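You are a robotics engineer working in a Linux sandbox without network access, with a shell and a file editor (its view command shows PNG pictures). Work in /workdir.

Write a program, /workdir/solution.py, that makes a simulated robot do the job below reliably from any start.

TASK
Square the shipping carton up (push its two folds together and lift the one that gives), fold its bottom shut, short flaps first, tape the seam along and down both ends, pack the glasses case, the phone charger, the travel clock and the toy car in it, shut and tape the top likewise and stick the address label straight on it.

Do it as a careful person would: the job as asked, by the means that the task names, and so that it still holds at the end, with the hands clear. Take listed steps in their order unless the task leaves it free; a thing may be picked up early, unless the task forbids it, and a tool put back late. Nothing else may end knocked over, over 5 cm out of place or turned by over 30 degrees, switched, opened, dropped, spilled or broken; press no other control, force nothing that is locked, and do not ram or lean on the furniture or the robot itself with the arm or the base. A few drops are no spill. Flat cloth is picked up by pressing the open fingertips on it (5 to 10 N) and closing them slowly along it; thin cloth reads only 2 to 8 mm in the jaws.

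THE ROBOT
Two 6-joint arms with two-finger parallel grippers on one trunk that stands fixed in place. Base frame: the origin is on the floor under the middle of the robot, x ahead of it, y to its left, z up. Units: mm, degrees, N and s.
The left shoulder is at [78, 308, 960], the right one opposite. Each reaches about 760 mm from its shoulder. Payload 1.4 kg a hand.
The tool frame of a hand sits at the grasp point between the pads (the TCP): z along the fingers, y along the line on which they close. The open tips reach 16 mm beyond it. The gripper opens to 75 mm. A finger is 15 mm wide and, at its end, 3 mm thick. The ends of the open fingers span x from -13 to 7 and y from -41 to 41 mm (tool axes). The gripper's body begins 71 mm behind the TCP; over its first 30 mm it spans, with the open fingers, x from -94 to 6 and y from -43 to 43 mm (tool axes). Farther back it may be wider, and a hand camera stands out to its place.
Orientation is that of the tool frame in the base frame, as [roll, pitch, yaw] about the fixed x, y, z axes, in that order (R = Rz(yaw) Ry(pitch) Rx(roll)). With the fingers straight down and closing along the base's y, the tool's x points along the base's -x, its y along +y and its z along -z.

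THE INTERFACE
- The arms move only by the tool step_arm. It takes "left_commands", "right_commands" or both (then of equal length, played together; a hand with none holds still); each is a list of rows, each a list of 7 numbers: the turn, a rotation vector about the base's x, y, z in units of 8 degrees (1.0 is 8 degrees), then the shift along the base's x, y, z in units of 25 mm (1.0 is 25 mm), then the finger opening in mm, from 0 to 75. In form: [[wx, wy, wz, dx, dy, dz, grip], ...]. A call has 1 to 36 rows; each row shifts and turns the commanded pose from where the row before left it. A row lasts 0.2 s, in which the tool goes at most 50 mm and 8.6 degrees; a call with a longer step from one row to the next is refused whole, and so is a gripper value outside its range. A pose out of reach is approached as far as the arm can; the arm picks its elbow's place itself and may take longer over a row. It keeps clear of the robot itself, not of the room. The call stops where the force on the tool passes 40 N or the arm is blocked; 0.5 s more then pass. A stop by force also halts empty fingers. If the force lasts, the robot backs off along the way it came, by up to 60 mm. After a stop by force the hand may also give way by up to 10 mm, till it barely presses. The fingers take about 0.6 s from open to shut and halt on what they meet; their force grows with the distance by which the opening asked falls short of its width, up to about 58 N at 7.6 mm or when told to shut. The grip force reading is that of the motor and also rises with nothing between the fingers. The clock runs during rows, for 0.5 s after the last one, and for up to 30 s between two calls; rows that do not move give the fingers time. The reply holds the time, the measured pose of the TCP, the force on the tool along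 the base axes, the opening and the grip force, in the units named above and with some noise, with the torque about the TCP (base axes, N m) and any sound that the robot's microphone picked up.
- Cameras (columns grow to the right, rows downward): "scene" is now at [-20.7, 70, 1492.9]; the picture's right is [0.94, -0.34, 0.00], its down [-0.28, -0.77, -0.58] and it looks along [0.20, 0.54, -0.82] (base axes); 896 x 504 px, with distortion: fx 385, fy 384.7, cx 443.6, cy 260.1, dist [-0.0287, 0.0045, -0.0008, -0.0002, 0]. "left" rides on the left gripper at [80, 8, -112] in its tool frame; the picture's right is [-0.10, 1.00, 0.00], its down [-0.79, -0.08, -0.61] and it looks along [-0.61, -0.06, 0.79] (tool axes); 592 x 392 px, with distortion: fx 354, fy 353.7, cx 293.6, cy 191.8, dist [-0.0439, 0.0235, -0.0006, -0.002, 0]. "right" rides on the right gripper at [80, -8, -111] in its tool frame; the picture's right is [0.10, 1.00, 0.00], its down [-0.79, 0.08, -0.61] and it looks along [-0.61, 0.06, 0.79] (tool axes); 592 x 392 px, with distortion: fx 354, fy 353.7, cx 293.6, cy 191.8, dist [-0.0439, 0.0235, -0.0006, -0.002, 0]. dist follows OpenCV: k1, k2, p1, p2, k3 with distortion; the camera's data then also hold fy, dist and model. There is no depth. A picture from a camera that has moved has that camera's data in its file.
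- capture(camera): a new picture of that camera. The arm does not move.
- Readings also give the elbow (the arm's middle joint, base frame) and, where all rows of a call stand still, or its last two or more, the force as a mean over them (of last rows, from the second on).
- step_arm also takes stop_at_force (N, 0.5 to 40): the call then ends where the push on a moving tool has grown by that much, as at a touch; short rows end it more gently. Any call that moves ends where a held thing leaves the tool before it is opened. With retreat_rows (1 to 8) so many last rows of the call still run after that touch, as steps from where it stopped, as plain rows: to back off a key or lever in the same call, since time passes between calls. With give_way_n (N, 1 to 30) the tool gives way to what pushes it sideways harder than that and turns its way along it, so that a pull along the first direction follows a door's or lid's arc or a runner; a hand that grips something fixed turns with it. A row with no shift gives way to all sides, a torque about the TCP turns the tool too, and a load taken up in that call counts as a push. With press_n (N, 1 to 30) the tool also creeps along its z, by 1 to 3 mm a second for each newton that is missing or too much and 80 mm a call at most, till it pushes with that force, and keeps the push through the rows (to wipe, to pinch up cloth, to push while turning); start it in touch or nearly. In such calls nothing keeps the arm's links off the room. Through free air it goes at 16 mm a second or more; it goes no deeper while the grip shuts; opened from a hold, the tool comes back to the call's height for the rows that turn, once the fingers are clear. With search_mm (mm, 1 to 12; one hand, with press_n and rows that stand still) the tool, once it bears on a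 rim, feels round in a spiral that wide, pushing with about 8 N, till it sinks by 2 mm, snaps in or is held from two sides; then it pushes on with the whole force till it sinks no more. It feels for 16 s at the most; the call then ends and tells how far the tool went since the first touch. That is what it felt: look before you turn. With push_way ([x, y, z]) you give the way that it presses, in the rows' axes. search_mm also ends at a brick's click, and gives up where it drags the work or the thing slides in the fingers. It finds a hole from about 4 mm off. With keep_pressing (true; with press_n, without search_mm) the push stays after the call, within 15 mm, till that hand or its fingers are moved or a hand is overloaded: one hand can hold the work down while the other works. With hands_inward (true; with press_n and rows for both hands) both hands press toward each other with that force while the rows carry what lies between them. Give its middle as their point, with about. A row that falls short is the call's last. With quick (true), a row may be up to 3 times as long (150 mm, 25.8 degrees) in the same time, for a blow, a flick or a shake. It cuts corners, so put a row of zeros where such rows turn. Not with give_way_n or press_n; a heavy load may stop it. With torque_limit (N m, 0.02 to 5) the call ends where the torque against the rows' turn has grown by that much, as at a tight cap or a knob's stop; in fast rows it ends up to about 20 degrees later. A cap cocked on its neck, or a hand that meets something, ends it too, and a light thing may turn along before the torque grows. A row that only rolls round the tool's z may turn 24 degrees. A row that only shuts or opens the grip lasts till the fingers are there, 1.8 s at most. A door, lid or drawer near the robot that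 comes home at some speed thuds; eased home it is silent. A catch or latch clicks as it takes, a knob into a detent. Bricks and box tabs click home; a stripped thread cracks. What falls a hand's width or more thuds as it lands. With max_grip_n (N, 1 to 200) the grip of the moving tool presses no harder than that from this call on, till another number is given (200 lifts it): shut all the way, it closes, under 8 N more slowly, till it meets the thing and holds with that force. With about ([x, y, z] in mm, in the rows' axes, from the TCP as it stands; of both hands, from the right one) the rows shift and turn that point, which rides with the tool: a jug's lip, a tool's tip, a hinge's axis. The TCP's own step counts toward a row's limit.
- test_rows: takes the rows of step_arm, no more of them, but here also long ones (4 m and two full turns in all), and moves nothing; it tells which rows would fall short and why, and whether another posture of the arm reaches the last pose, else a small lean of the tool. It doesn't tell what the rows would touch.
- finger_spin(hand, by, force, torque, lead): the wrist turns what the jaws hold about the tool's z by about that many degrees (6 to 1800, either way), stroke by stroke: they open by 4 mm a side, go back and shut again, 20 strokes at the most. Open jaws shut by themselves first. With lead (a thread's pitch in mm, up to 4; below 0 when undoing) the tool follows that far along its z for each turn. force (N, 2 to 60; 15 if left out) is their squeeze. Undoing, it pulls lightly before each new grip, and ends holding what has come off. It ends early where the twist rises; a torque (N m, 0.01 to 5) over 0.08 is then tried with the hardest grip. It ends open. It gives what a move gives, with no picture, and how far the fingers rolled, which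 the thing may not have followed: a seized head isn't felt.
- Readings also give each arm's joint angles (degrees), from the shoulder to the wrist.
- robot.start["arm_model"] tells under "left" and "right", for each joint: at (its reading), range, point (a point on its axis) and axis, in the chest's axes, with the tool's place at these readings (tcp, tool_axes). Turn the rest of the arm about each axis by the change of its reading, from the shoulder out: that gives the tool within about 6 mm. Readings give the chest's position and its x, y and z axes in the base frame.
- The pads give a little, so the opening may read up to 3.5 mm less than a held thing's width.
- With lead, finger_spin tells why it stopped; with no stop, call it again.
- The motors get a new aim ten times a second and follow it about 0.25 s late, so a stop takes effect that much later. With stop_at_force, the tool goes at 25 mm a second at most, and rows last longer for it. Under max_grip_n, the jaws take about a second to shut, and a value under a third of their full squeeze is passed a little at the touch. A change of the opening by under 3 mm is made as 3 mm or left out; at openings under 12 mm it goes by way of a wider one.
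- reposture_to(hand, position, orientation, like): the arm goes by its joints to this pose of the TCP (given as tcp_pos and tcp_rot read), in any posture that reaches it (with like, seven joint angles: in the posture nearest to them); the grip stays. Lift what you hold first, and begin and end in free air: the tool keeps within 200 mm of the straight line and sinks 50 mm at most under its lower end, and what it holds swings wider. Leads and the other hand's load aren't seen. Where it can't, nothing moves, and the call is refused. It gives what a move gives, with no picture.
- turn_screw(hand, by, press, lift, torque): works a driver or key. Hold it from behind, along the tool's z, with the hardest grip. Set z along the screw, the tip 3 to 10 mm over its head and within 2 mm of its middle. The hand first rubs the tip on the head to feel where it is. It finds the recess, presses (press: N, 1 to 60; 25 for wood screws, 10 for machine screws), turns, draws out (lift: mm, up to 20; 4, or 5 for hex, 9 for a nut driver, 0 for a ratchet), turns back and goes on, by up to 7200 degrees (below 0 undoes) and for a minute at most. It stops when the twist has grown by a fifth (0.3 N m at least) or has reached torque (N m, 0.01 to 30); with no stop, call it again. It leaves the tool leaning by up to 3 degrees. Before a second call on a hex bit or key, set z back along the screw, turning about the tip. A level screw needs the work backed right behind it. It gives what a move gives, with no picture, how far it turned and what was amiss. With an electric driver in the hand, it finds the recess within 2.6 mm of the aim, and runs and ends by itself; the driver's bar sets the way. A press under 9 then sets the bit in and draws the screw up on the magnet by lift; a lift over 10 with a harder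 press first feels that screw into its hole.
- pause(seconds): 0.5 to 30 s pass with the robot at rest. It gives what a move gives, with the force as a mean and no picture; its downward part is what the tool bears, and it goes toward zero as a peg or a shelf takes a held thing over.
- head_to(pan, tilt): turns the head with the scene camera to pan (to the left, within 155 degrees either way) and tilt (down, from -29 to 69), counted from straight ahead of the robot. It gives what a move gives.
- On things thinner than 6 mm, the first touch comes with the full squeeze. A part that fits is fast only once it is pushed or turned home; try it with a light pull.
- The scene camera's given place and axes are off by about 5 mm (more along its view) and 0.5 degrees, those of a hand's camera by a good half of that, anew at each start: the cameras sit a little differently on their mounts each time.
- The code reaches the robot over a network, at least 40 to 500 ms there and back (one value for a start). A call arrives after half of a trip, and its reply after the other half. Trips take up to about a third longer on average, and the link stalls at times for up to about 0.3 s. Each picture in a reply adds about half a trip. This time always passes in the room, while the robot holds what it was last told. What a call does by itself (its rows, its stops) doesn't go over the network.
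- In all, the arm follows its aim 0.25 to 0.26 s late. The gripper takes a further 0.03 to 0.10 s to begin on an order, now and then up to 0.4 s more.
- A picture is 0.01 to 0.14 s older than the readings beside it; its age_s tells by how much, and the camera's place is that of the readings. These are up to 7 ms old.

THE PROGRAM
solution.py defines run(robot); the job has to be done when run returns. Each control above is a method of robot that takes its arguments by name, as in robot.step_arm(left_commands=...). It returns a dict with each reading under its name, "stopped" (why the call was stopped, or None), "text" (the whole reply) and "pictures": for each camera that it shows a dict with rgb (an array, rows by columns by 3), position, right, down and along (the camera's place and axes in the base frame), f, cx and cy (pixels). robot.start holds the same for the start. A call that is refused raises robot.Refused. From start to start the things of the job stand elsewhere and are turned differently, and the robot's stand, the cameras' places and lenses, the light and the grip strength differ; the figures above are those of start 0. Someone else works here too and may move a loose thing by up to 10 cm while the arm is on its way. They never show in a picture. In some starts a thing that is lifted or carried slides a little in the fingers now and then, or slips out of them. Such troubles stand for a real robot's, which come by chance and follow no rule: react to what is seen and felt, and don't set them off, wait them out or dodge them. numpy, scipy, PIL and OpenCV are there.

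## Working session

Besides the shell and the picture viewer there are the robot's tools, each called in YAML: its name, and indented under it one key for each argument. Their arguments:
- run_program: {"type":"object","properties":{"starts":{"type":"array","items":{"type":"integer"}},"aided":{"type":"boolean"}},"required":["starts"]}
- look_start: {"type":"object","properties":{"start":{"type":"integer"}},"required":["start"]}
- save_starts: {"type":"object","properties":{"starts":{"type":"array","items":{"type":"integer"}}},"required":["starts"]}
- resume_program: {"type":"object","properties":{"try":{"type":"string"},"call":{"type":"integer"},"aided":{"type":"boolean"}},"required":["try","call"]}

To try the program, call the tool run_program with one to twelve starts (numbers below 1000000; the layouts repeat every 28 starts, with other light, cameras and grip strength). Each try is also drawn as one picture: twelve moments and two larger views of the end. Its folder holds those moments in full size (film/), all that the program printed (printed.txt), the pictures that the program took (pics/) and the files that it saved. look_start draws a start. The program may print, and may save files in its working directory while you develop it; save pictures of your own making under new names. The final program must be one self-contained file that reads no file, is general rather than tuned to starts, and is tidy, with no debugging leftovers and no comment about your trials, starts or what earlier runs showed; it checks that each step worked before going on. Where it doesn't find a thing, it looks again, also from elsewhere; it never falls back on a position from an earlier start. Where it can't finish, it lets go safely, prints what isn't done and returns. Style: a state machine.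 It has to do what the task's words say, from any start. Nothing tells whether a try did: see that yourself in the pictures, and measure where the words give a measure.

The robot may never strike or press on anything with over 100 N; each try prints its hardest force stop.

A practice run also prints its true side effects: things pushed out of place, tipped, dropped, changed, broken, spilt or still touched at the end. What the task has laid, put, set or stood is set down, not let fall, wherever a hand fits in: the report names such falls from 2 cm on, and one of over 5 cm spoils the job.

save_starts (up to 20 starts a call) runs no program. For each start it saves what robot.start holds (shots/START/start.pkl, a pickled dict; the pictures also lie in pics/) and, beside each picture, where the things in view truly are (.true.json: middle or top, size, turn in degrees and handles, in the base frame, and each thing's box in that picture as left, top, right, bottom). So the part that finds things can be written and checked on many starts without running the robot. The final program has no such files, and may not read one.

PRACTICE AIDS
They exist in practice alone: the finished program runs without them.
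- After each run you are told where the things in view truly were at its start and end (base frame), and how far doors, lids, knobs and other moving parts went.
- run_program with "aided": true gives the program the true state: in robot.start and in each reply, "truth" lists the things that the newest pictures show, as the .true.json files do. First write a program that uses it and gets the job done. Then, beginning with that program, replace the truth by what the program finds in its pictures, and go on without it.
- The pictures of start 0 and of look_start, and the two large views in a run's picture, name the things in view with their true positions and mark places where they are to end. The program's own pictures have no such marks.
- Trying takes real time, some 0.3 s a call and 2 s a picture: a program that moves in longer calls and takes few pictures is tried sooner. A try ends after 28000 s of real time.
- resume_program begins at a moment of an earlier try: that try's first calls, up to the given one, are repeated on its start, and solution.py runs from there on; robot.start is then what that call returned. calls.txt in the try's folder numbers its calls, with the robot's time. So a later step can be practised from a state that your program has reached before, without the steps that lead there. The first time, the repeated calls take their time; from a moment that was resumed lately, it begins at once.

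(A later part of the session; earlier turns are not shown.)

run_program:
  starts: [90,91,92,93,94,95,96,97,98,99,100,101]
  aided: true

```text
start 90: the program ran to its end; ended at 1923 s after 772 calls; force stops 0; side effects: none; picture: runs/105_start90/film.png
truly, at the start (base frame, mm): glasses case middle [545.0, -399.0, 762.0], turned -113.0 degrees; shipping carton inside top [483.0, 43.0, 818.0], turned -101.0 degrees; phone charger middle [496.0, -291.0, 758.0], turned -119.0 degrees; travel clock middle [461.0, -358.0, 772.0], turned -110.0 degrees; toy car middle [427.0, -428.0, 763.0], turned -112.0 degrees; address label middle [718.0, -343.0, 815.0], turned -68.0 degrees; shipping carton front bottom flap middle [440.0, 51.0, 742.0], turned to 0.0 degrees (shut 90.0, open 0.0); shipping carton back bottom flap middle [411.0, -96.0, 751.0], turned to 0.0 degrees (shut 90.0, open 0.0); shipping carton left bottom flap middle [450.0, 85.0, 748.0], turned to 0.0 degrees (shut 90.0, open 0.0); shipping carton right bottom flap middle [408.0, -131.0, 744.0], turned to -0.0 degrees (shut 90.0, open 0.0); shipping carton left wall middle [534.0, 69.0, 748.0], turned to 2.0 degrees (shut 90.0, open 0.0); shipping carton back wall middle [498.0, -113.0, 751.0], turned to 178.0 degrees (shut 90.0, open 0.0); shipping carton right wall middle [491.0, -147.0, 744.0], turned to 2.0 degrees (shut 90.0, open 0.0); lost property tray middle [503.0, -380.0, 747.0], turned -115.0 degrees; shipping carton left top flap middle [617.0, 52.0, 748.0], turned to 0.0 degrees (shut 90.0, open 0.0); shipping carton front top flap middle [614.0, 17.0, 742.0], turned to 0.0 degrees (shut 90.0, open 0.0)
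truly, at the end (base frame, mm): address label middle [533.0, -78.0, 845.0], turned 34.0 degrees
truly, parts that move: shipping carton front bottom flap turns from 90 (shut) to 0 (open) degrees: 0 at the start, -1.4 to 90.4 on the way, 90 at the end; shipping carton back bottom flap turns from 90 (shut) to 0 (open) degrees: 0 at the start, -2.3 to 90.4 on the way, 90 at the end; shipping carton left bottom flap turns from 90 (shut) to 0 (open) degrees: 0 at the start, 0 to 165.4 on the way, 89.7 at the end; shipping carton right bottom flap turns from 90 (shut) to 0 (open) degrees: -0 at the start, -0.8 to 164.4 on the way, 89.7 at the end; shipping carton left wall turns from 90 (shut) to 0 (open) degrees: 2 at the start, 2 to 135 on the way, 90.3 at the end; shipping carton back wall turns from 90 (shut) to 0 (open) degrees: 178 at the start, 45 to 178 on the way, 89.7 at the end; shipping carton right wall turns from 90 (shut) to 0 (open) degrees: 2 at the start, 2 to 135 on the way, 90.3 at the end; shipping carton left top flap turns from 90 (shut) to 0 (open) degrees: 0 at the start, 0 to 133.3 on the way, 90 at the end
104 fold_short_flaps the carton is out of square
284 tape the tape has not stuck all the way
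336 tape the tape has not stuck all the way

start 91: the program ran to its end; ended at 46 s after 29 calls; force stops 0; side effects: none; picture: runs/105_start91/film.png
truly, at the start (base frame, mm): shipping carton middle [499.0, 232.0, 742.0], turned -80.0 degrees; glasses case middle [507.0, -178.0, 762.0], turned 102.0 degrees; shipping carton inside top [455.0, 224.0, 818.0], turned -80.0 degrees; phone charger middle [610.0, -239.0, 758.0], turned 96.0 degrees; travel clock middle [600.0, -164.0, 772.0], turned 105.0 degrees; toy car middle [587.0, -87.0, 763.0], turned 103.0 degrees; address label middle [732.0, -202.0, 815.0], turned -65.0 degrees; shipping carton right bottom flap middle [448.0, 35.0, 744.0], turned to -0.0 degrees (shut 90.0, open 0.0); shipping carton back bottom flap middle [438.0, 69.0, 751.0], turned to 0.0 degrees (shut 90.0, open 0.0); shipping carton front bottom flap middle [411.0, 216.0, 742.0], turned to 0.0 degrees (shut 90.0, open 0.0); shipping carton left bottom flap middle [409.0, 252.0, 748.0], turned to 0.0 degrees (shut 90.0, open 0.0); lost property tray middle [553.0, -170.0, 747.0], turned 100.0 degrees; shipping carton back wall middle [526.0, 85.0, 751.0], turned to 178.0 degrees (shut 90.0, open 0.0); shipping carton left wall middle [492.0, 267.0, 748.0], turned to 2.0 degrees (shut 90.0, open 0.0); shipping carton back top flap middle [613.0, 101.0, 751.0], turned to 0.0 degrees (shut 90.0, open 0.0); shipping carton left top flap middle [576.0, 282.0, 748.0], turned to 0.0 degrees (shut 90.0, open 0.0)
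truly, at the end (base frame, mm): glasses case middle [507.0, -178.0, 762.0], turned 102.0 degrees; shipping carton inside top [455.0, 224.0, 818.0], turned -80.0 degrees; phone charger middle [610.0, -239.0, 758.0], turned 96.0 degrees; travel clock middle [600.0, -164.0, 772.0], turned 105.0 degrees; toy car middle [587.0, -87.0, 763.0], turned 103.0 degrees; address label middle [732.0, -202.0, 815.0], turned -65.0 degrees
truly, parts that move: shipping carton right bottom flap turns from 90 (shut) to 0 (open) degrees: -0 at the start, -0 to -0 on the way, -0 at the end; shipping carton back bottom flap turns from 90 (shut) to 0 (open) degrees: 0 at the start, 0 to 0 on the way, 0 at the end; shipping carton front bottom flap turns from 90 (shut) to 0 (open) degrees: 0 at the start, 0 to 0 on the way, 0 at the end; shipping carton left bottom flap turns from 90 (shut) to 0 (open) degrees: 0 at the start, 0 to 0 on the way, 0 at the end; shipping carton back wall turns from 90 (shut) to 0 (open) degrees: 178 at the start, 178 to 178 on the way, 178 at the end; shipping carton left wall turns from 90 (shut) to 0 (open) degrees: 2 at the start, 2 to 2 on the way, 2 at the end; shipping carton back top flap turns from 90 (shut) to 0 (open) degrees: 0 at the start, 0 to 0 on the way, 0 at the end; shipping carton left top flap turns from 90 (shut) to 0 (open) degrees: 0 at the start, 0 to 0 on the way, 0 at the end
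solution.py:2042: RuntimeWarning: Mean of empty slice.
  unlike = [norm((postures - q) * (1, 1, 1, 1, 1.5, 0.6)) for q in chosen or [postures.mean(axis=0)]]
  ret = um.true_divide(
29 calibrate attempt to get argmax of an empty sequence

start 92: the program ran to its end; ended at 1723 s after 682 calls; force stops 0; side effects: none; picture: runs/105_start92/film.png
truly, at the start (base frame, mm): shipping carton middle [462.0, 203.0, 742.0], turned -75.0 degrees; glasses case middle [516.0, -234.0, 762.0], turned 29.0 degrees; shipping carton inside top [419.0, 192.0, 818.0], turned -75.0 degrees; phone charger middle [488.0, -350.0, 758.0], turned 23.0 degrees; travel clock middle [557.0, -319.0, 772.0], turned 32.0 degrees; toy car middle [626.0, -284.0, 763.0], turned 30.0 degrees; address label middle [702.0, -152.0, 815.0], turned -78.0 degrees; shipping carton left bottom flap middle [371.0, 216.0, 748.0], turned to 0.0 degrees (shut 90.0, open 0.0); shipping carton front bottom flap middle [376.0, 181.0, 742.0], turned to 0.0 degrees (shut 90.0, open 0.0); shipping carton back bottom flap middle [414.0, 36.0, 751.0], turned to 0.0 degrees (shut 90.0, open 0.0); shipping carton left wall middle [454.0, 237.0, 748.0], turned to 2.0 degrees (shut 90.0, open 0.0); shipping carton right bottom flap middle [427.0, 3.0, 744.0], turned to -0.0 degrees (shut 90.0, open 0.0); shipping carton back wall middle [500.0, 58.0, 751.0], turned to 178.0 degrees (shut 90.0, open 0.0); shipping carton left top flap middle [536.0, 259.0, 748.0], turned to 0.0 degrees (shut 90.0, open 0.0); shipping carton front top flap middle [548.0, 226.0, 742.0], turned to 0.0 degrees (shut 90.0, open 0.0); lost property tray middle [537.0, -275.0, 747.0], turned 27.0 degrees
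truly, at the end (base frame, mm): address label middle [482.0, 12.0, 845.0], turned -139.0 degrees
truly, parts that move: shipping carton left bottom flap turns from 90 (shut) to 0 (open) degrees: 0 at the start, -1 to 163 on the way, 89.7 at the end; shipping carton front bottom flap turns from 90 (shut) to 0 (open) degrees: 0 at the start, 0 to 90.3 on the way, 90 at the end; shipping carton back bottom flap turns from 90 (shut) to 0 (open) degrees: 0 at the start, -0.8 to 90.3 on the way, 90 at the end; shipping carton left wall turns from 90 (shut) to 0 (open) degrees: 2 at the start, 2 to 135 on the way, 87.4 at the end; shipping carton right bottom flap turns from 90 (shut) to 0 (open) degrees: -0 at the start, -0 to 164.8 on the way, 89.7 at the end; shipping carton back wall turns from 90 (shut) to 0 (open) degrees: 178 at the start, 45 to 178 on the way, 92.6 at the end; shipping carton left top flap turns from 90 (shut) to 0 (open) degrees: 0 at the start, 0 to 133.9 on the way, 90 at the end; shipping carton front top flap turns from 90 (shut) to 0 (open) degrees: 0 at the start, 0 to 90.3 on the way, 90.2 at the end
396 pack something is in the hand's way

start 93: the program ran to its end; ended at 1723 s after 696 calls; force stops 0; side effects: none; picture: runs/105_start93/film.png
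truly, at the start (base frame, mm): glasses case middle [465.0, -183.0, 762.0], turned -84.0 degrees; shipping carton inside top [412.0, 231.0, 818.0], turned -86.0 degrees; phone charger middle [369.0, -112.0, 758.0], turned -90.0 degrees; travel clock middle [371.0, -188.0, 772.0], turned -81.0 degrees; toy car middle [377.0, -266.0, 763.0], turned -83.0 degrees; address label middle [604.0, -231.0, 815.0], turned -71.0 degrees; lost property tray middle [419.0, -186.0, 747.0], turned -86.0 degrees; shipping carton right bottom flap middle [384.0, 44.0, 744.0], turned to -0.0 degrees (shut 90.0, open 0.0); shipping carton back bottom flap middle [378.0, 79.0, 751.0], turned to 0.0 degrees (shut 90.0, open 0.0); shipping carton front bottom flap middle [368.0, 228.0, 742.0], turned to 0.0 degrees (shut 90.0, open 0.0); shipping carton left bottom flap middle [370.0, 264.0, 748.0], turned to 0.0 degrees (shut 90.0, open 0.0); shipping carton right wall middle [469.0, 49.0, 744.0], turned to 2.0 degrees (shut 90.0, open 0.0); shipping carton back wall middle [467.0, 84.0, 751.0], turned to 178.0 degrees (shut 90.0, open 0.0); shipping carton left wall middle [455.0, 269.0, 748.0], turned to 2.0 degrees (shut 90.0, open 0.0); shipping carton right top flap middle [554.0, 55.0, 744.0], turned to -0.0 degrees (shut 90.0, open 0.0); shipping carton back top flap middle [555.0, 90.0, 751.0], turned to 0.0 degrees (shut 90.0, open 0.0)
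truly, at the end (base frame, mm): shipping carton middle [530.0, 128.0, 792.0], turned -38.0 degrees; address label middle [440.0, 71.0, 845.0], turned -129.0 degrees
truly, parts that move: shipping carton right bottom flap turns from 90 (shut) to 0 (open) degrees: -0 at the start, -0.4 to 165.6 on the way, 89.7 at the end; shipping carton back bottom flap turns from 90 (shut) to 0 (open) degrees: 0 at the start, -4.7 to 90.3 on the way, 90 at the end; shipping carton front bottom flap turns from 90 (shut) to 0 (open) degrees: 0 at the start, -1.5 to 90.3 on the way, 90 at the end; shipping carton left bottom flap turns from 90 (shut) to 0 (open) degrees: 0 at the start, 0 to 164.4 on the way, 89.7 at the end; shipping carton right wall turns from 90 (shut) to 0 (open) degrees: 2 at the start, 2 to 92.1 on the way, 88.7 at the end; shipping carton back wall turns from 90 (shut) to 0 (open) degrees: 178 at the start, 45 to 178 on the way, 91.3 at the end; shipping carton left wall turns from 90 (shut) to 0 (open) degrees: 2 at the start, 2 to 135 on the way, 88.7 at the end; shipping carton right top flap turns from 90 (shut) to 0 (open) degrees: -0 at the start, -0 to 146.6 on the way, 90 at the end
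396 pack the case has been moved

start 94: the program ran to its end; ended at 1822 s after 755 calls; force stops 0; side effects: none; picture: runs/105_start94/film.png
truly, at the start (base frame, mm): glasses case middle [438.0, -317.0, 762.0], turned -81.0 degrees; shipping carton inside top [457.0, 83.0, 818.0], turned -96.0 degrees; phone charger middle [338.0, -251.0, 758.0], turned -87.0 degrees; travel clock middle [344.0, -327.0, 772.0], turned -78.0 degrees; toy car middle [354.0, -404.0, 763.0], turned -80.0 degrees; address label middle [580.0, -325.0, 815.0], turned -82.0 degrees; lost property tray middle [392.0, -323.0, 747.0], turned -83.0 degrees; shipping carton right bottom flap middle [398.0, -97.0, 744.0], turned to -0.0 degrees (shut 90.0, open 0.0); shipping carton back bottom flap middle [398.0, -61.0, 751.0], turned to 0.0 degrees (shut 90.0, open 0.0); shipping carton front bottom flap middle [413.0, 88.0, 742.0], turned to 0.0 degrees (shut 90.0, open 0.0); shipping carton left bottom flap middle [421.0, 122.0, 748.0], turned to 0.0 degrees (shut 90.0, open 0.0); shipping carton right wall middle [482.0, -106.0, 744.0], turned to 2.0 degrees (shut 90.0, open 0.0); shipping carton back wall middle [486.0, -71.0, 751.0], turned to 178.0 degrees (shut 90.0, open 0.0); shipping carton left wall middle [505.0, 114.0, 748.0], turned to 2.0 degrees (shut 90.0, open 0.0); label feeder middle [606.0, -322.0, 777.0], turned -82.0 degrees; shipping carton right top flap middle [567.0, -114.0, 744.0], turned to -0.0 degrees (shut 90.0, open 0.0)
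truly, at the end (base frame, mm): shipping carton middle [561.0, 89.0, 792.0], turned -35.0 degrees; address label middle [465.0, 28.0, 845.0], turned -125.0 degrees
truly, parts that move: shipping carton right bottom flap turns from 90 (shut) to 0 (open) degrees: -0 at the start, -0 to 163.1 on the way, 89.7 at the end; shipping carton back bottom flap turns from 90 (shut) to 0 (open) degrees: 0 at the start, -1.7 to 90.3 on the way, 90 at the end; shipping carton front bottom flap turns from 90 (shut) to 0 (open) degrees: 0 at the start, -0.4 to 90.3 on the way, 90 at the end; shipping carton left bottom flap turns from 90 (shut) to 0 (open) degrees: 0 at the start, -0.5 to 165 on the way, 89.7 at the end; shipping carton right wall turns from 90 (shut) to 0 (open) degrees: 2 at the start, 2 to 91.2 on the way, 91.2 at the end; shipping carton back wall turns from 90 (shut) to 0 (open) degrees: 178 at the start, 45 to 178 on the way, 88.8 at the end; shipping carton left wall turns from 90 (shut) to 0 (open) degrees: 2 at the start, 2 to 135 on the way, 91.2 at the end; shipping carton right top flap turns from 90 (shut) to 0 (open) degrees: -0 at the start, -0 to 146.5 on the way, 90 at the end
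83 square_up the hands have no room
270 tape the arm was stopped (stopped in row 19 (left hand)

start 95: the program ran to its end; ended at 2001 s after 781 calls; force stops 0; side effects: none; picture: runs/105_start95/film.png
truly, at the start (base frame, mm): shipping carton middle [526.0, 170.0, 742.0], turned -94.0 degrees; glasses case middle [596.0, -256.0, 762.0], turned -63.0 degrees; phone charger middle [482.0, -224.0, 758.0], turned -69.0 degrees; travel clock middle [510.0, -294.0, 772.0], turned -60.0 degrees; toy car middle [543.0, -365.0, 763.0], turned -62.0 degrees; address label middle [741.0, -232.0, 815.0], turned -79.0 degrees; shipping carton back bottom flap middle [426.0, 28.0, 751.0], turned to 0.0 degrees (shut 90.0, open 0.0); shipping carton right bottom flap middle [427.0, -8.0, 744.0], turned to -0.0 degrees (shut 90.0, open 0.0); shipping carton front bottom flap middle [437.0, 177.0, 742.0], turned to 0.0 degrees (shut 90.0, open 0.0); shipping carton left bottom flap middle [443.0, 212.0, 748.0], turned to 0.0 degrees (shut 90.0, open 0.0); shipping carton back wall middle [514.0, 21.0, 751.0], turned to 178.0 degrees (shut 90.0, open 0.0); shipping carton right wall middle [512.0, -14.0, 744.0], turned to 2.0 degrees (shut 90.0, open 0.0); lost property tray middle [555.0, -276.0, 747.0], turned -65.0 degrees; shipping carton left wall middle [528.0, 205.0, 748.0], turned to 2.0 degrees (shut 90.0, open 0.0); shipping carton back top flap middle [603.0, 14.0, 751.0], turned to 0.0 degrees (shut 90.0, open 0.0); shipping carton right top flap middle [596.0, -21.0, 744.0], turned to -0.0 degrees (shut 90.0, open 0.0)
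truly, at the end (base frame, mm): shipping carton middle [542.0, 130.0, 792.0], turned -37.0 degrees; address label middle [447.0, 69.0, 845.0], turned -125.0 degrees
truly, parts that move: shipping carton back bottom flap turns from 90 (shut) to 0 (open) degrees: 0 at the start, -1.2 to 90.3 on the way, 90 at the end; shipping carton right bottom flap turns from 90 (shut) to 0 (open) degrees: -0 at the start, -0 to 164.6 on the way, 89.7 at the end; shipping carton front bottom flap turns from 90 (shut) to 0 (open) degrees: 0 at the start, -0.3 to 90.3 on the way, 90 at the end; shipping carton left bottom flap turns from 90 (shut) to 0 (open) degrees: 0 at the start, -1.2 to 162.9 on the way, 89.7 at the end; shipping carton back wall turns from 90 (shut) to 0 (open) degrees: 178 at the start, 45 to 178 on the way, 91.6 at the end; shipping carton right wall turns from 90 (shut) to 0 (open) degrees: 2 at the start, 2 to 90.1 on the way, 88.4 at the end; shipping carton left wall turns from 90 (shut) to 0 (open) degrees: 2 at the start, 2 to 135 on the way, 88.4 at the end; shipping carton back top flap turns from 90 (shut) to 0 (open) degrees: 0 at the start, -2.9 to 90.3 on the way, 90.3 at the end
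88 square_up the finger has slipped off the fold
116 square_up the finger has slipped off the fold
477 pack something is in the hand's way

start 96: the program ran to its end; ended at 1792 s after 703 calls; force stops 0; side effects: none; picture: runs/105_start96/film.png
truly, at the start (base frame, mm): glasses case middle [432.0, -372.0, 762.0], turned -94.0 degrees; shipping carton inside top [429.0, 78.0, 818.0], turned -117.0 degrees; phone charger middle [350.0, -285.0, 758.0], turned -100.0 degrees; travel clock middle [339.0, -360.0, 772.0], turned -91.0 degrees; toy car middle [330.0, -437.0, 763.0], turned -93.0 degrees; address label middle [554.0, -431.0, 815.0], turned -96.0 degrees; shipping carton back bottom flap middle [321.0, -35.0, 751.0], turned to 0.0 degrees (shut 90.0, open 0.0); shipping carton right bottom flap middle [309.0, -68.0, 744.0], turned to -0.0 degrees (shut 90.0, open 0.0); shipping carton front bottom flap middle [390.0, 98.0, 742.0], turned to 0.0 degrees (shut 90.0, open 0.0); shipping carton back wall middle [400.0, -76.0, 751.0], turned to 178.0 degrees (shut 90.0, open 0.0); shipping carton left bottom flap middle [410.0, 128.0, 748.0], turned to 0.0 degrees (shut 90.0, open 0.0); shipping carton right wall middle [384.0, -107.0, 744.0], turned to 2.0 degrees (shut 90.0, open 0.0); lost property tray middle [386.0, -367.0, 747.0], turned -96.0 degrees; shipping carton left wall middle [485.0, 89.0, 748.0], turned to 2.0 degrees (shut 90.0, open 0.0); shipping carton right top flap middle [460.0, -146.0, 744.0], turned to -0.0 degrees (shut 90.0, open 0.0); shipping carton back top flap middle [479.0, -117.0, 751.0], turned to 0.0 degrees (shut 90.0, open 0.0)
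truly, at the end (base frame, mm): shipping carton middle [557.0, 98.0, 792.0], turned -37.0 degrees; address label middle [465.0, 42.0, 845.0], turned -126.0 degrees
truly, parts that move: shipping carton back bottom flap turns from 90 (shut) to 0 (open) degrees: 0 at the start, -1.4 to 90.3 on the way, 90 at the end; shipping carton right bottom flap turns from 90 (shut) to 0 (open) degrees: -0 at the start, -0.1 to 163 on the way, 89.7 at the end; shipping carton front bottom flap turns from 90 (shut) to 0 (open) degrees: 0 at the start, 0 to 90.3 on the way, 90 at the end; shipping carton back wall turns from 90 (shut) to 0 (open) degrees: 178 at the start, 45 to 178 on the way, 92.6 at the end; shipping carton left bottom flap turns from 90 (shut) to 0 (open) degrees: 0 at the start, -0.9 to 166.6 on the way, 89.7 at the end; shipping carton right wall turns from 90 (shut) to 0 (open) degrees: 2 at the start, 2 to 92.4 on the way, 87.4 at the end; shipping carton left wall turns from 90 (shut) to 0 (open) degrees: 2 at the start, 2 to 135 on the way, 87.4 at the end; shipping carton right top flap turns from 90 (shut) to 0 (open) degrees: -0 at the start, -0.4 to 164.8 on the way, 90 at the end

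start 97: the program ran to its end; ended at 1594 s after 501 calls; force stops 0; side effects: none; picture: runs/105_start97/film.png
truly, at the start (base frame, mm): glasses case middle [209.0, -406.0, 762.0], turned 87.0 degrees; shipping carton inside top [389.0, 117.0, 818.0], turned -126.0 degrees; phone charger middle [293.0, -491.0, 758.0], turned 81.0 degrees; travel clock middle [303.0, -416.0, 772.0], turned 90.0 degrees; toy car middle [309.0, -338.0, 763.0], turned 88.0 degrees; address label middle [490.0, -402.0, 815.0], turned -94.0 degrees; shipping carton back bottom flap middle [265.0, 22.0, 751.0], turned to 0.0 degrees (shut 90.0, open 0.0); shipping carton back wall middle [337.0, -30.0, 751.0], turned to 178.0 degrees (shut 90.0, open 0.0); lost property tray middle [255.0, -410.0, 747.0], turned 85.0 degrees; shipping carton back top flap middle [409.0, -82.0, 751.0], turned to 0.0 degrees (shut 90.0, open 0.0); shipping carton right top flap middle [385.0, -108.0, 744.0], turned to -0.0 degrees (shut 90.0, open 0.0); shipping carton front bottom flap middle [354.0, 143.0, 742.0], turned to 0.0 degrees (shut 90.0, open 0.0); shipping carton left bottom flap middle [378.0, 170.0, 748.0], turned to 0.0 degrees (shut 90.0, open 0.0); shipping carton left wall middle [446.0, 119.0, 748.0], turned to 2.0 degrees (shut 90.0, open 0.0); shipping carton front top flap middle [497.0, 39.0, 742.0], turned to 0.0 degrees (shut 90.0, open 0.0); shipping carton left top flap middle [515.0, 69.0, 748.0], turned to 0.0 degrees (shut 90.0, open 0.0)
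truly, at the end (base frame, mm): shipping carton middle [336.0, -168.0, 792.0], turned 149.0 degrees; glasses case middle [209.0, -406.0, 762.0], turned 87.0 degrees; shipping carton inside top [376.0, -102.0, 748.0], turned 149.0 degrees; phone charger middle [344.0, -56.0, 761.0], turned 62.0 degrees; travel clock middle [303.0, -416.0, 772.0], turned 90.0 degrees; toy car middle [444.0, -105.0, 766.0], turned 56.0 degrees; address label middle [490.0, -402.0, 815.0], turned -94.0 degrees; lost property tray middle [255.0, -410.0, 747.0], turned 85.0 degrees; shipping carton front top flap middle [336.0, -167.0, 881.0], turned to 1.1 degrees (shut 90.0, open 0.0); label feeder middle [516.0, -404.0, 777.0], turned -94.0 degrees; shipping carton front bottom flap middle [356.0, -135.0, 742.0], turned to 90.2 degrees (shut 90.0, open 0.0); shipping carton left top flap middle [469.0, -159.0, 877.0], turned to -0.7 degrees (shut 90.0, open 0.0); shipping carton left wall middle [469.0, -159.0, 792.0], turned to 87.5 degrees (shut 90.0, open 0.0); shipping carton left bottom flap middle [435.0, -140.0, 746.0], turned to 89.9 degrees (shut 90.0, open 0.0); shipping carton right bottom flap middle [311.0, -61.0, 746.0], turned to 89.9 degrees (shut 90.0, open 0.0); shipping carton right top flap middle [278.0, -43.0, 877.0], turned to 0.6 degrees (shut 90.0, open 0.0)
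truly, parts that move: shipping carton back bottom flap turns from 90 (shut) to 0 (open) degrees: 0 at the start, -1.6 to 90.4 on the way, 90.2 at the end; shipping carton back wall turns from 90 (shut) to 0 (open) degrees: 178 at the start, 45 to 178 on the way, 92.5 at the end; shipping carton back top flap turns from 90 (shut) to 0 (open) degrees: 0 at the start, -0.9 to 1.5 on the way, 1.2 at the end; shipping carton right top flap turns from 90 (shut) to 0 (open) degrees: -0 at the start, -0.4 to 0.8 on the way, 0.6 at the end; shipping carton front bottom flap turns from 90 (shut) to 0 (open) degrees: 0 at the start, -0.6 to 90.4 on the way, 90.2 at the end; shipping carton left bottom flap turns from 90 (shut) to 0 (open) degrees: 0 at the start, -0.4 to 165.7 on the way, 89.9 at the end; shipping carton left wall turns from 90 (shut) to 0 (open) degrees: 2 at the start, 2 to 135 on the way, 87.5 at the end; shipping carton front top flap turns from 90 (shut) to 0 (open) degrees: 0 at the start, 0 to 3.9 on the way, 1.1 at the end
381 pack the hands have no room
411 pack the arm was stopped (out of reach)
442 pack the arm was stopped (out of reach)
456 pack the arm was stopped (out of reach)
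487 pack the arm was stopped (out of reach)
501 pack the arm was stopped (out of reach)

start 98: the program ran to its end; ended at 2077 s after 716 calls; force stops 0; side effects: none; picture: runs/105_start98/film.png
truly, at the start (base frame, mm): shipping carton middle [425.0, 262.0, 742.0], turned -93.0 degrees; glasses case middle [553.0, -133.0, 762.0], turned -78.0 degrees; shipping carton inside top [381.0, 265.0, 818.0], turned -93.0 degrees; phone charger middle [450.0, -73.0, 758.0], turned -84.0 degrees; travel clock middle [460.0, -148.0, 772.0], turned -75.0 degrees; toy car middle [474.0, -225.0, 763.0], turned -77.0 degrees; address label middle [684.0, -139.0, 815.0], turned -106.0 degrees; shipping carton front bottom flap middle [336.0, 268.0, 742.0], turned to 0.0 degrees (shut 90.0, open 0.0); shipping carton back bottom flap middle [328.0, 118.0, 751.0], turned to 0.0 degrees (shut 90.0, open 0.0); shipping carton left bottom flap middle [342.0, 302.0, 748.0], turned to 0.0 degrees (shut 90.0, open 0.0); shipping carton back wall middle [416.0, 113.0, 751.0], turned to 178.0 degrees (shut 90.0, open 0.0); shipping carton left wall middle [427.0, 297.0, 748.0], turned to 2.0 degrees (shut 90.0, open 0.0); shipping carton right bottom flap middle [329.0, 83.0, 744.0], turned to -0.0 degrees (shut 90.0, open 0.0); shipping carton right wall middle [414.0, 77.0, 744.0], turned to 2.0 degrees (shut 90.0, open 0.0); shipping carton front top flap middle [514.0, 257.0, 742.0], turned to 0.0 degrees (shut 90.0, open 0.0); shipping carton back top flap middle [505.0, 107.0, 751.0], turned to 0.0 degrees (shut 90.0, open 0.0)
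truly, at the end (base frame, mm): address label middle [542.0, 154.0, 845.0], turned -127.0 degrees
truly, parts that move: shipping carton front bottom flap turns from 90 (shut) to 0 (open) degrees: 0 at the start, -3.1 to 90.3 on the way, 90 at the end; shipping carton back bottom flap turns from 90 (shut) to 0 (open) degrees: 0 at the start, -3.1 to 90.3 on the way, 90 at the end; shipping carton left bottom flap turns from 90 (shut) to 0 (open) degrees: 0 at the start, 0 to 162.9 on the way, 89.7 at the end; shipping carton back wall turns from 90 (shut) to 0 (open) degrees: 178 at the start, 45 to 178 on the way, 91.8 at the end; shipping carton left wall turns from 90 (shut) to 0 (open) degrees: 2 at the start, 2 to 135 on the way, 88.2 at the end; shipping carton right bottom flap turns from 90 (shut) to 0 (open) degrees: -0 at the start, -0 to 164.2 on the way, 89.7 at the end; shipping carton right wall turns from 90 (shut) to 0 (open) degrees: 2 at the start, 2 to 88.2 on the way, 88.2 at the end; shipping carton front top flap turns from 90 (shut) to 0 (open) degrees: 0 at the start, -4 to 90.3 on the way, 90.1 at the end

start 99: the program ran to its end; ended at 2088 s after 688 calls; force stops 0; side effects: none; picture: runs/105_start99/film.png
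truly, at the start (base frame, mm): shipping carton middle [429.0, 206.0, 742.0], turned 14.0 degrees; glasses case middle [446.0, -167.0, 762.0], turned 96.0 degrees; shipping carton inside top [440.0, 163.0, 818.0], turned 14.0 degrees; phone charger middle [541.0, -239.0, 758.0], turned 90.0 degrees; travel clock middle [540.0, -164.0, 772.0], turned 99.0 degrees; toy car middle [535.0, -86.0, 763.0], turned 97.0 degrees; address label middle [714.0, -111.0, 815.0], turned -48.0 degrees; shipping carton left bottom flap middle [415.0, 115.0, 748.0], turned to 0.0 degrees (shut 90.0, open 0.0); shipping carton left wall middle [395.0, 198.0, 748.0], turned to 2.0 degrees (shut 90.0, open 0.0); lost property tray middle [492.0, -165.0, 747.0], turned 94.0 degrees; shipping carton front bottom flap middle [450.0, 120.0, 742.0], turned to 0.0 degrees (shut 90.0, open 0.0); shipping carton left top flap middle [375.0, 280.0, 748.0], turned to 0.0 degrees (shut 90.0, open 0.0); shipping carton front top flap middle [408.0, 292.0, 742.0], turned to 0.0 degrees (shut 90.0, open 0.0); shipping carton back bottom flap middle [596.0, 155.0, 751.0], turned to 0.0 degrees (shut 90.0, open 0.0); shipping carton back wall middle [575.0, 241.0, 751.0], turned to 178.0 degrees (shut 90.0, open 0.0); shipping carton back top flap middle [554.0, 328.0, 751.0], turned to 0.0 degrees (shut 90.0, open 0.0)
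truly, at the end (base frame, mm): address label middle [464.0, 98.0, 845.0], turned -123.0 degrees
truly, parts that move: shipping carton left bottom flap turns from 90 (shut) to 0 (open) degrees: 0 at the start, 0 to 163.2 on the way, 89.7 at the end; shipping carton left wall turns from 90 (shut) to 0 (open) degrees: 2 at the start, 2 to 135 on the way, 87.4 at the end; shipping carton front bottom flap turns from 90 (shut) to 0 (open) degrees: 0 at the start, -1.9 to 90.3 on the way, 90 at the end; shipping carton left top flap turns from 90 (shut) to 0 (open) degrees: 0 at the start, -0.8 to 131.1 on the way, 90 at the end; shipping carton front top flap turns from 90 (shut) to 0 (open) degrees: 0 at the start, -2.6 to 90.3 on the way, 90.2 at the end; shipping carton back bottom flap turns from 90 (shut) to 0 (open) degrees: 0 at the start, -3.7 to 90.3 on the way, 90 at the end; shipping carton back wall turns from 90 (shut) to 0 (open) degrees: 178 at the start, 45 to 178 on the way, 92.6 at the end; shipping carton back top flap turns from 90 (shut) to 0 (open) degrees: 0 at the start, -2.4 to 90.4 on the way, 90.3 at the end

start 100: the program ran to its end; ended at 1728 s after 690 calls; force stops 0; side effects: none; picture: runs/105_start100/film.png
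truly, at the start (base frame, mm): glasses case middle [534.0, -170.0, 762.0], turned -78.0 degrees; shipping carton inside top [316.0, 242.0, 818.0], turned -77.0 degrees; phone charger middle [432.0, -108.0, 758.0], turned -84.0 degrees; travel clock middle [441.0, -183.0, 772.0], turned -75.0 degrees; toy car middle [454.0, -260.0, 763.0], turned -77.0 degrees; address label middle [675.0, -112.0, 815.0], turned -87.0 degrees; shipping carton left wall middle [351.0, 287.0, 748.0], turned to 2.0 degrees (shut 90.0, open 0.0); shipping carton left bottom flap middle [269.0, 267.0, 748.0], turned to 0.0 degrees (shut 90.0, open 0.0); shipping carton front bottom flap middle [273.0, 232.0, 742.0], turned to 0.0 degrees (shut 90.0, open 0.0); shipping carton back bottom flap middle [307.0, 86.0, 751.0], turned to 0.0 degrees (shut 90.0, open 0.0); shipping carton left top flap middle [434.0, 306.0, 748.0], turned to 0.0 degrees (shut 90.0, open 0.0); shipping carton back wall middle [393.0, 106.0, 751.0], turned to 178.0 degrees (shut 90.0, open 0.0); shipping carton front top flap middle [446.0, 273.0, 742.0], turned to 0.0 degrees (shut 90.0, open 0.0); shipping carton back top flap middle [480.0, 127.0, 751.0], turned to 0.0 degrees (shut 90.0, open 0.0); lost property tray middle [489.0, -177.0, 747.0], turned -80.0 degrees; red tape gun middle [342.0, 538.0, 769.0], turned 4.0 degrees
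truly, at the end (base frame, mm): shipping carton middle [539.0, 163.0, 792.0], turned -33.0 degrees; address label middle [453.0, 92.0, 845.0], turned -122.0 degrees
truly, parts that move: shipping carton left wall turns from 90 (shut) to 0 (open) degrees: 2 at the start, 2 to 135 on the way, 88.8 at the end; shipping carton left bottom flap turns from 90 (shut) to 0 (open) degrees: 0 at the start, -1 to 163.4 on the way, 89.7 at the end; shipping carton front bottom flap turns from 90 (shut) to 0 (open) degrees: 0 at the start, -0.1 to 90.3 on the way, 90 at the end; shipping carton back bottom flap turns from 90 (shut) to 0 (open) degrees: 0 at the start, -0.8 to 90.3 on the way, 90 at the end; shipping carton left top flap turns from 90 (shut) to 0 (open) degrees: 0 at the start, -0.5 to 130.3 on the way, 90 at the end; shipping carton back wall turns from 90 (shut) to 0 (open) degrees: 178 at the start, 45 to 178 on the way, 91.2 at the end; shipping carton front top flap turns from 90 (shut) to 0 (open) degrees: 0 at the start, -1.3 to 90.3 on the way, 90.2 at the end; shipping carton back top flap turns from 90 (shut) to 0 (open) degrees: 0 at the start, -1.2 to 90.3 on the way, 90.3 at the end

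start 101: the program ran to its end; ended at 1472 s after 609 calls; force stops 0; side effects: none; picture: runs/105_start101/film.png
truly, at the start (base frame, mm): glasses case middle [363.0, -372.0, 762.0], turned 3.0 degrees; shipping carton inside top [455.0, -1.0, 818.0], turned -78.0 degrees; phone charger middle [288.0, -465.0, 758.0], turned -3.0 degrees; travel clock middle [363.0, -466.0, 772.0], turned 6.0 degrees; toy car middle [441.0, -465.0, 763.0], turned 4.0 degrees; address label middle [574.0, -423.0, 815.0], turned -84.0 degrees; shipping carton left bottom flap middle [409.0, 25.0, 748.0], turned to 0.0 degrees (shut 90.0, open 0.0); shipping carton front bottom flap middle [412.0, -10.0, 742.0], turned to 0.0 degrees (shut 90.0, open 0.0); lost property tray middle [364.0, -418.0, 747.0], turned 1.0 degrees; shipping carton right bottom flap middle [454.0, -190.0, 744.0], turned to -0.0 degrees (shut 90.0, open 0.0); shipping carton back bottom flap middle [443.0, -156.0, 751.0], turned to 0.0 degrees (shut 90.0, open 0.0); shipping carton left wall middle [492.0, 43.0, 748.0], turned to 2.0 degrees (shut 90.0, open 0.0); shipping carton back wall middle [530.0, -138.0, 751.0], turned to 178.0 degrees (shut 90.0, open 0.0); shipping carton left top flap middle [575.0, 61.0, 748.0], turned to 0.0 degrees (shut 90.0, open 0.0); label feeder middle [600.0, -420.0, 777.0], turned -84.0 degrees; shipping carton front top flap middle [586.0, 27.0, 742.0], turned to 0.0 degrees (shut 90.0, open 0.0)
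truly, at the end (base frame, mm): address label middle [440.0, -63.0, 845.0], turned -155.0 degrees
truly, parts that move: shipping carton left bottom flap turns from 90 (shut) to 0 (open) degrees: 0 at the start, -0.8 to 164 on the way, 89.7 at the end; shipping carton front bottom flap turns from 90 (shut) to 0 (open) degrees: 0 at the start, -0.4 to 90.3 on the way, 90 at the end; shipping carton right bottom flap turns from 90 (shut) to 0 (open) degrees: -0 at the start, -0.3 to 164.8 on the way, 89.7 at the end; shipping carton back bottom flap turns from 90 (shut) to 0 (open) degrees: 0 at the start, -1.1 to 90.3 on the way, 90.1 at the end; shipping carton left wall turns from 90 (shut) to 0 (open) degrees: 2 at the start, 2 to 135 on the way, 88.8 at the end; shipping carton back wall turns from 90 (shut) to 0 (open) degrees: 178 at the start, 45 to 178 on the way, 91.2 at the end; shipping carton left top flap turns from 90 (shut) to 0 (open) degrees: 0 at the start, 0 to 132.4 on the way, 90 at the end; shipping carton front top flap turns from 90 (shut) to 0 (open) degrees: 0 at the start, -0.2 to 90.3 on the way, 90.2 at the end
```

```bash
cd /workdir && wc -l src/*.py && cat runs/105_start91/log.txt | tail -40 && cat runs/105_start91/printed.txt | tail -20
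```

```text
   183 src/a_maths.py
   454 src/b_arms.py
    93 src/c_plan.py
   277 src/d_sight.py
   312 src/e_things.py
   428 src/f_moves.py
   594 src/g_job.py
     3 src/z_run.py
  2344 total
== look_round 0 t 0 cpu 0.4
  survey
== calibrate 6 t 14.2 cpu 6.9
Traceback (most recent call last):
  File "solution.py", line 2468, in run
    try: state(); fails*=state==job.recover; state=job.next_state()
         ~~~~~^^
  File "solution.py", line 2043, in calibrate
    chosen.append(postures[np.min(unlike, axis=0).argmax()])
                           ~~~~~~~~~~~~~~~~~~~~~~~~~~~~~^^
ValueError: attempt to get argmax of an empty sequence

solution.py:2042: RuntimeWarning: Mean of empty slice.
  unlike = [norm((postures - q) * (1, 1, 1, 1, 1.5, 0.6)) for q in chosen or [postures.mean(axis=0)]]
numpy/_core/_methods.py:136: RuntimeWarning: invalid value encountered in divide
  ret = um.true_divide(
29 calibrate attempt to get argmax of an empty sequence
```

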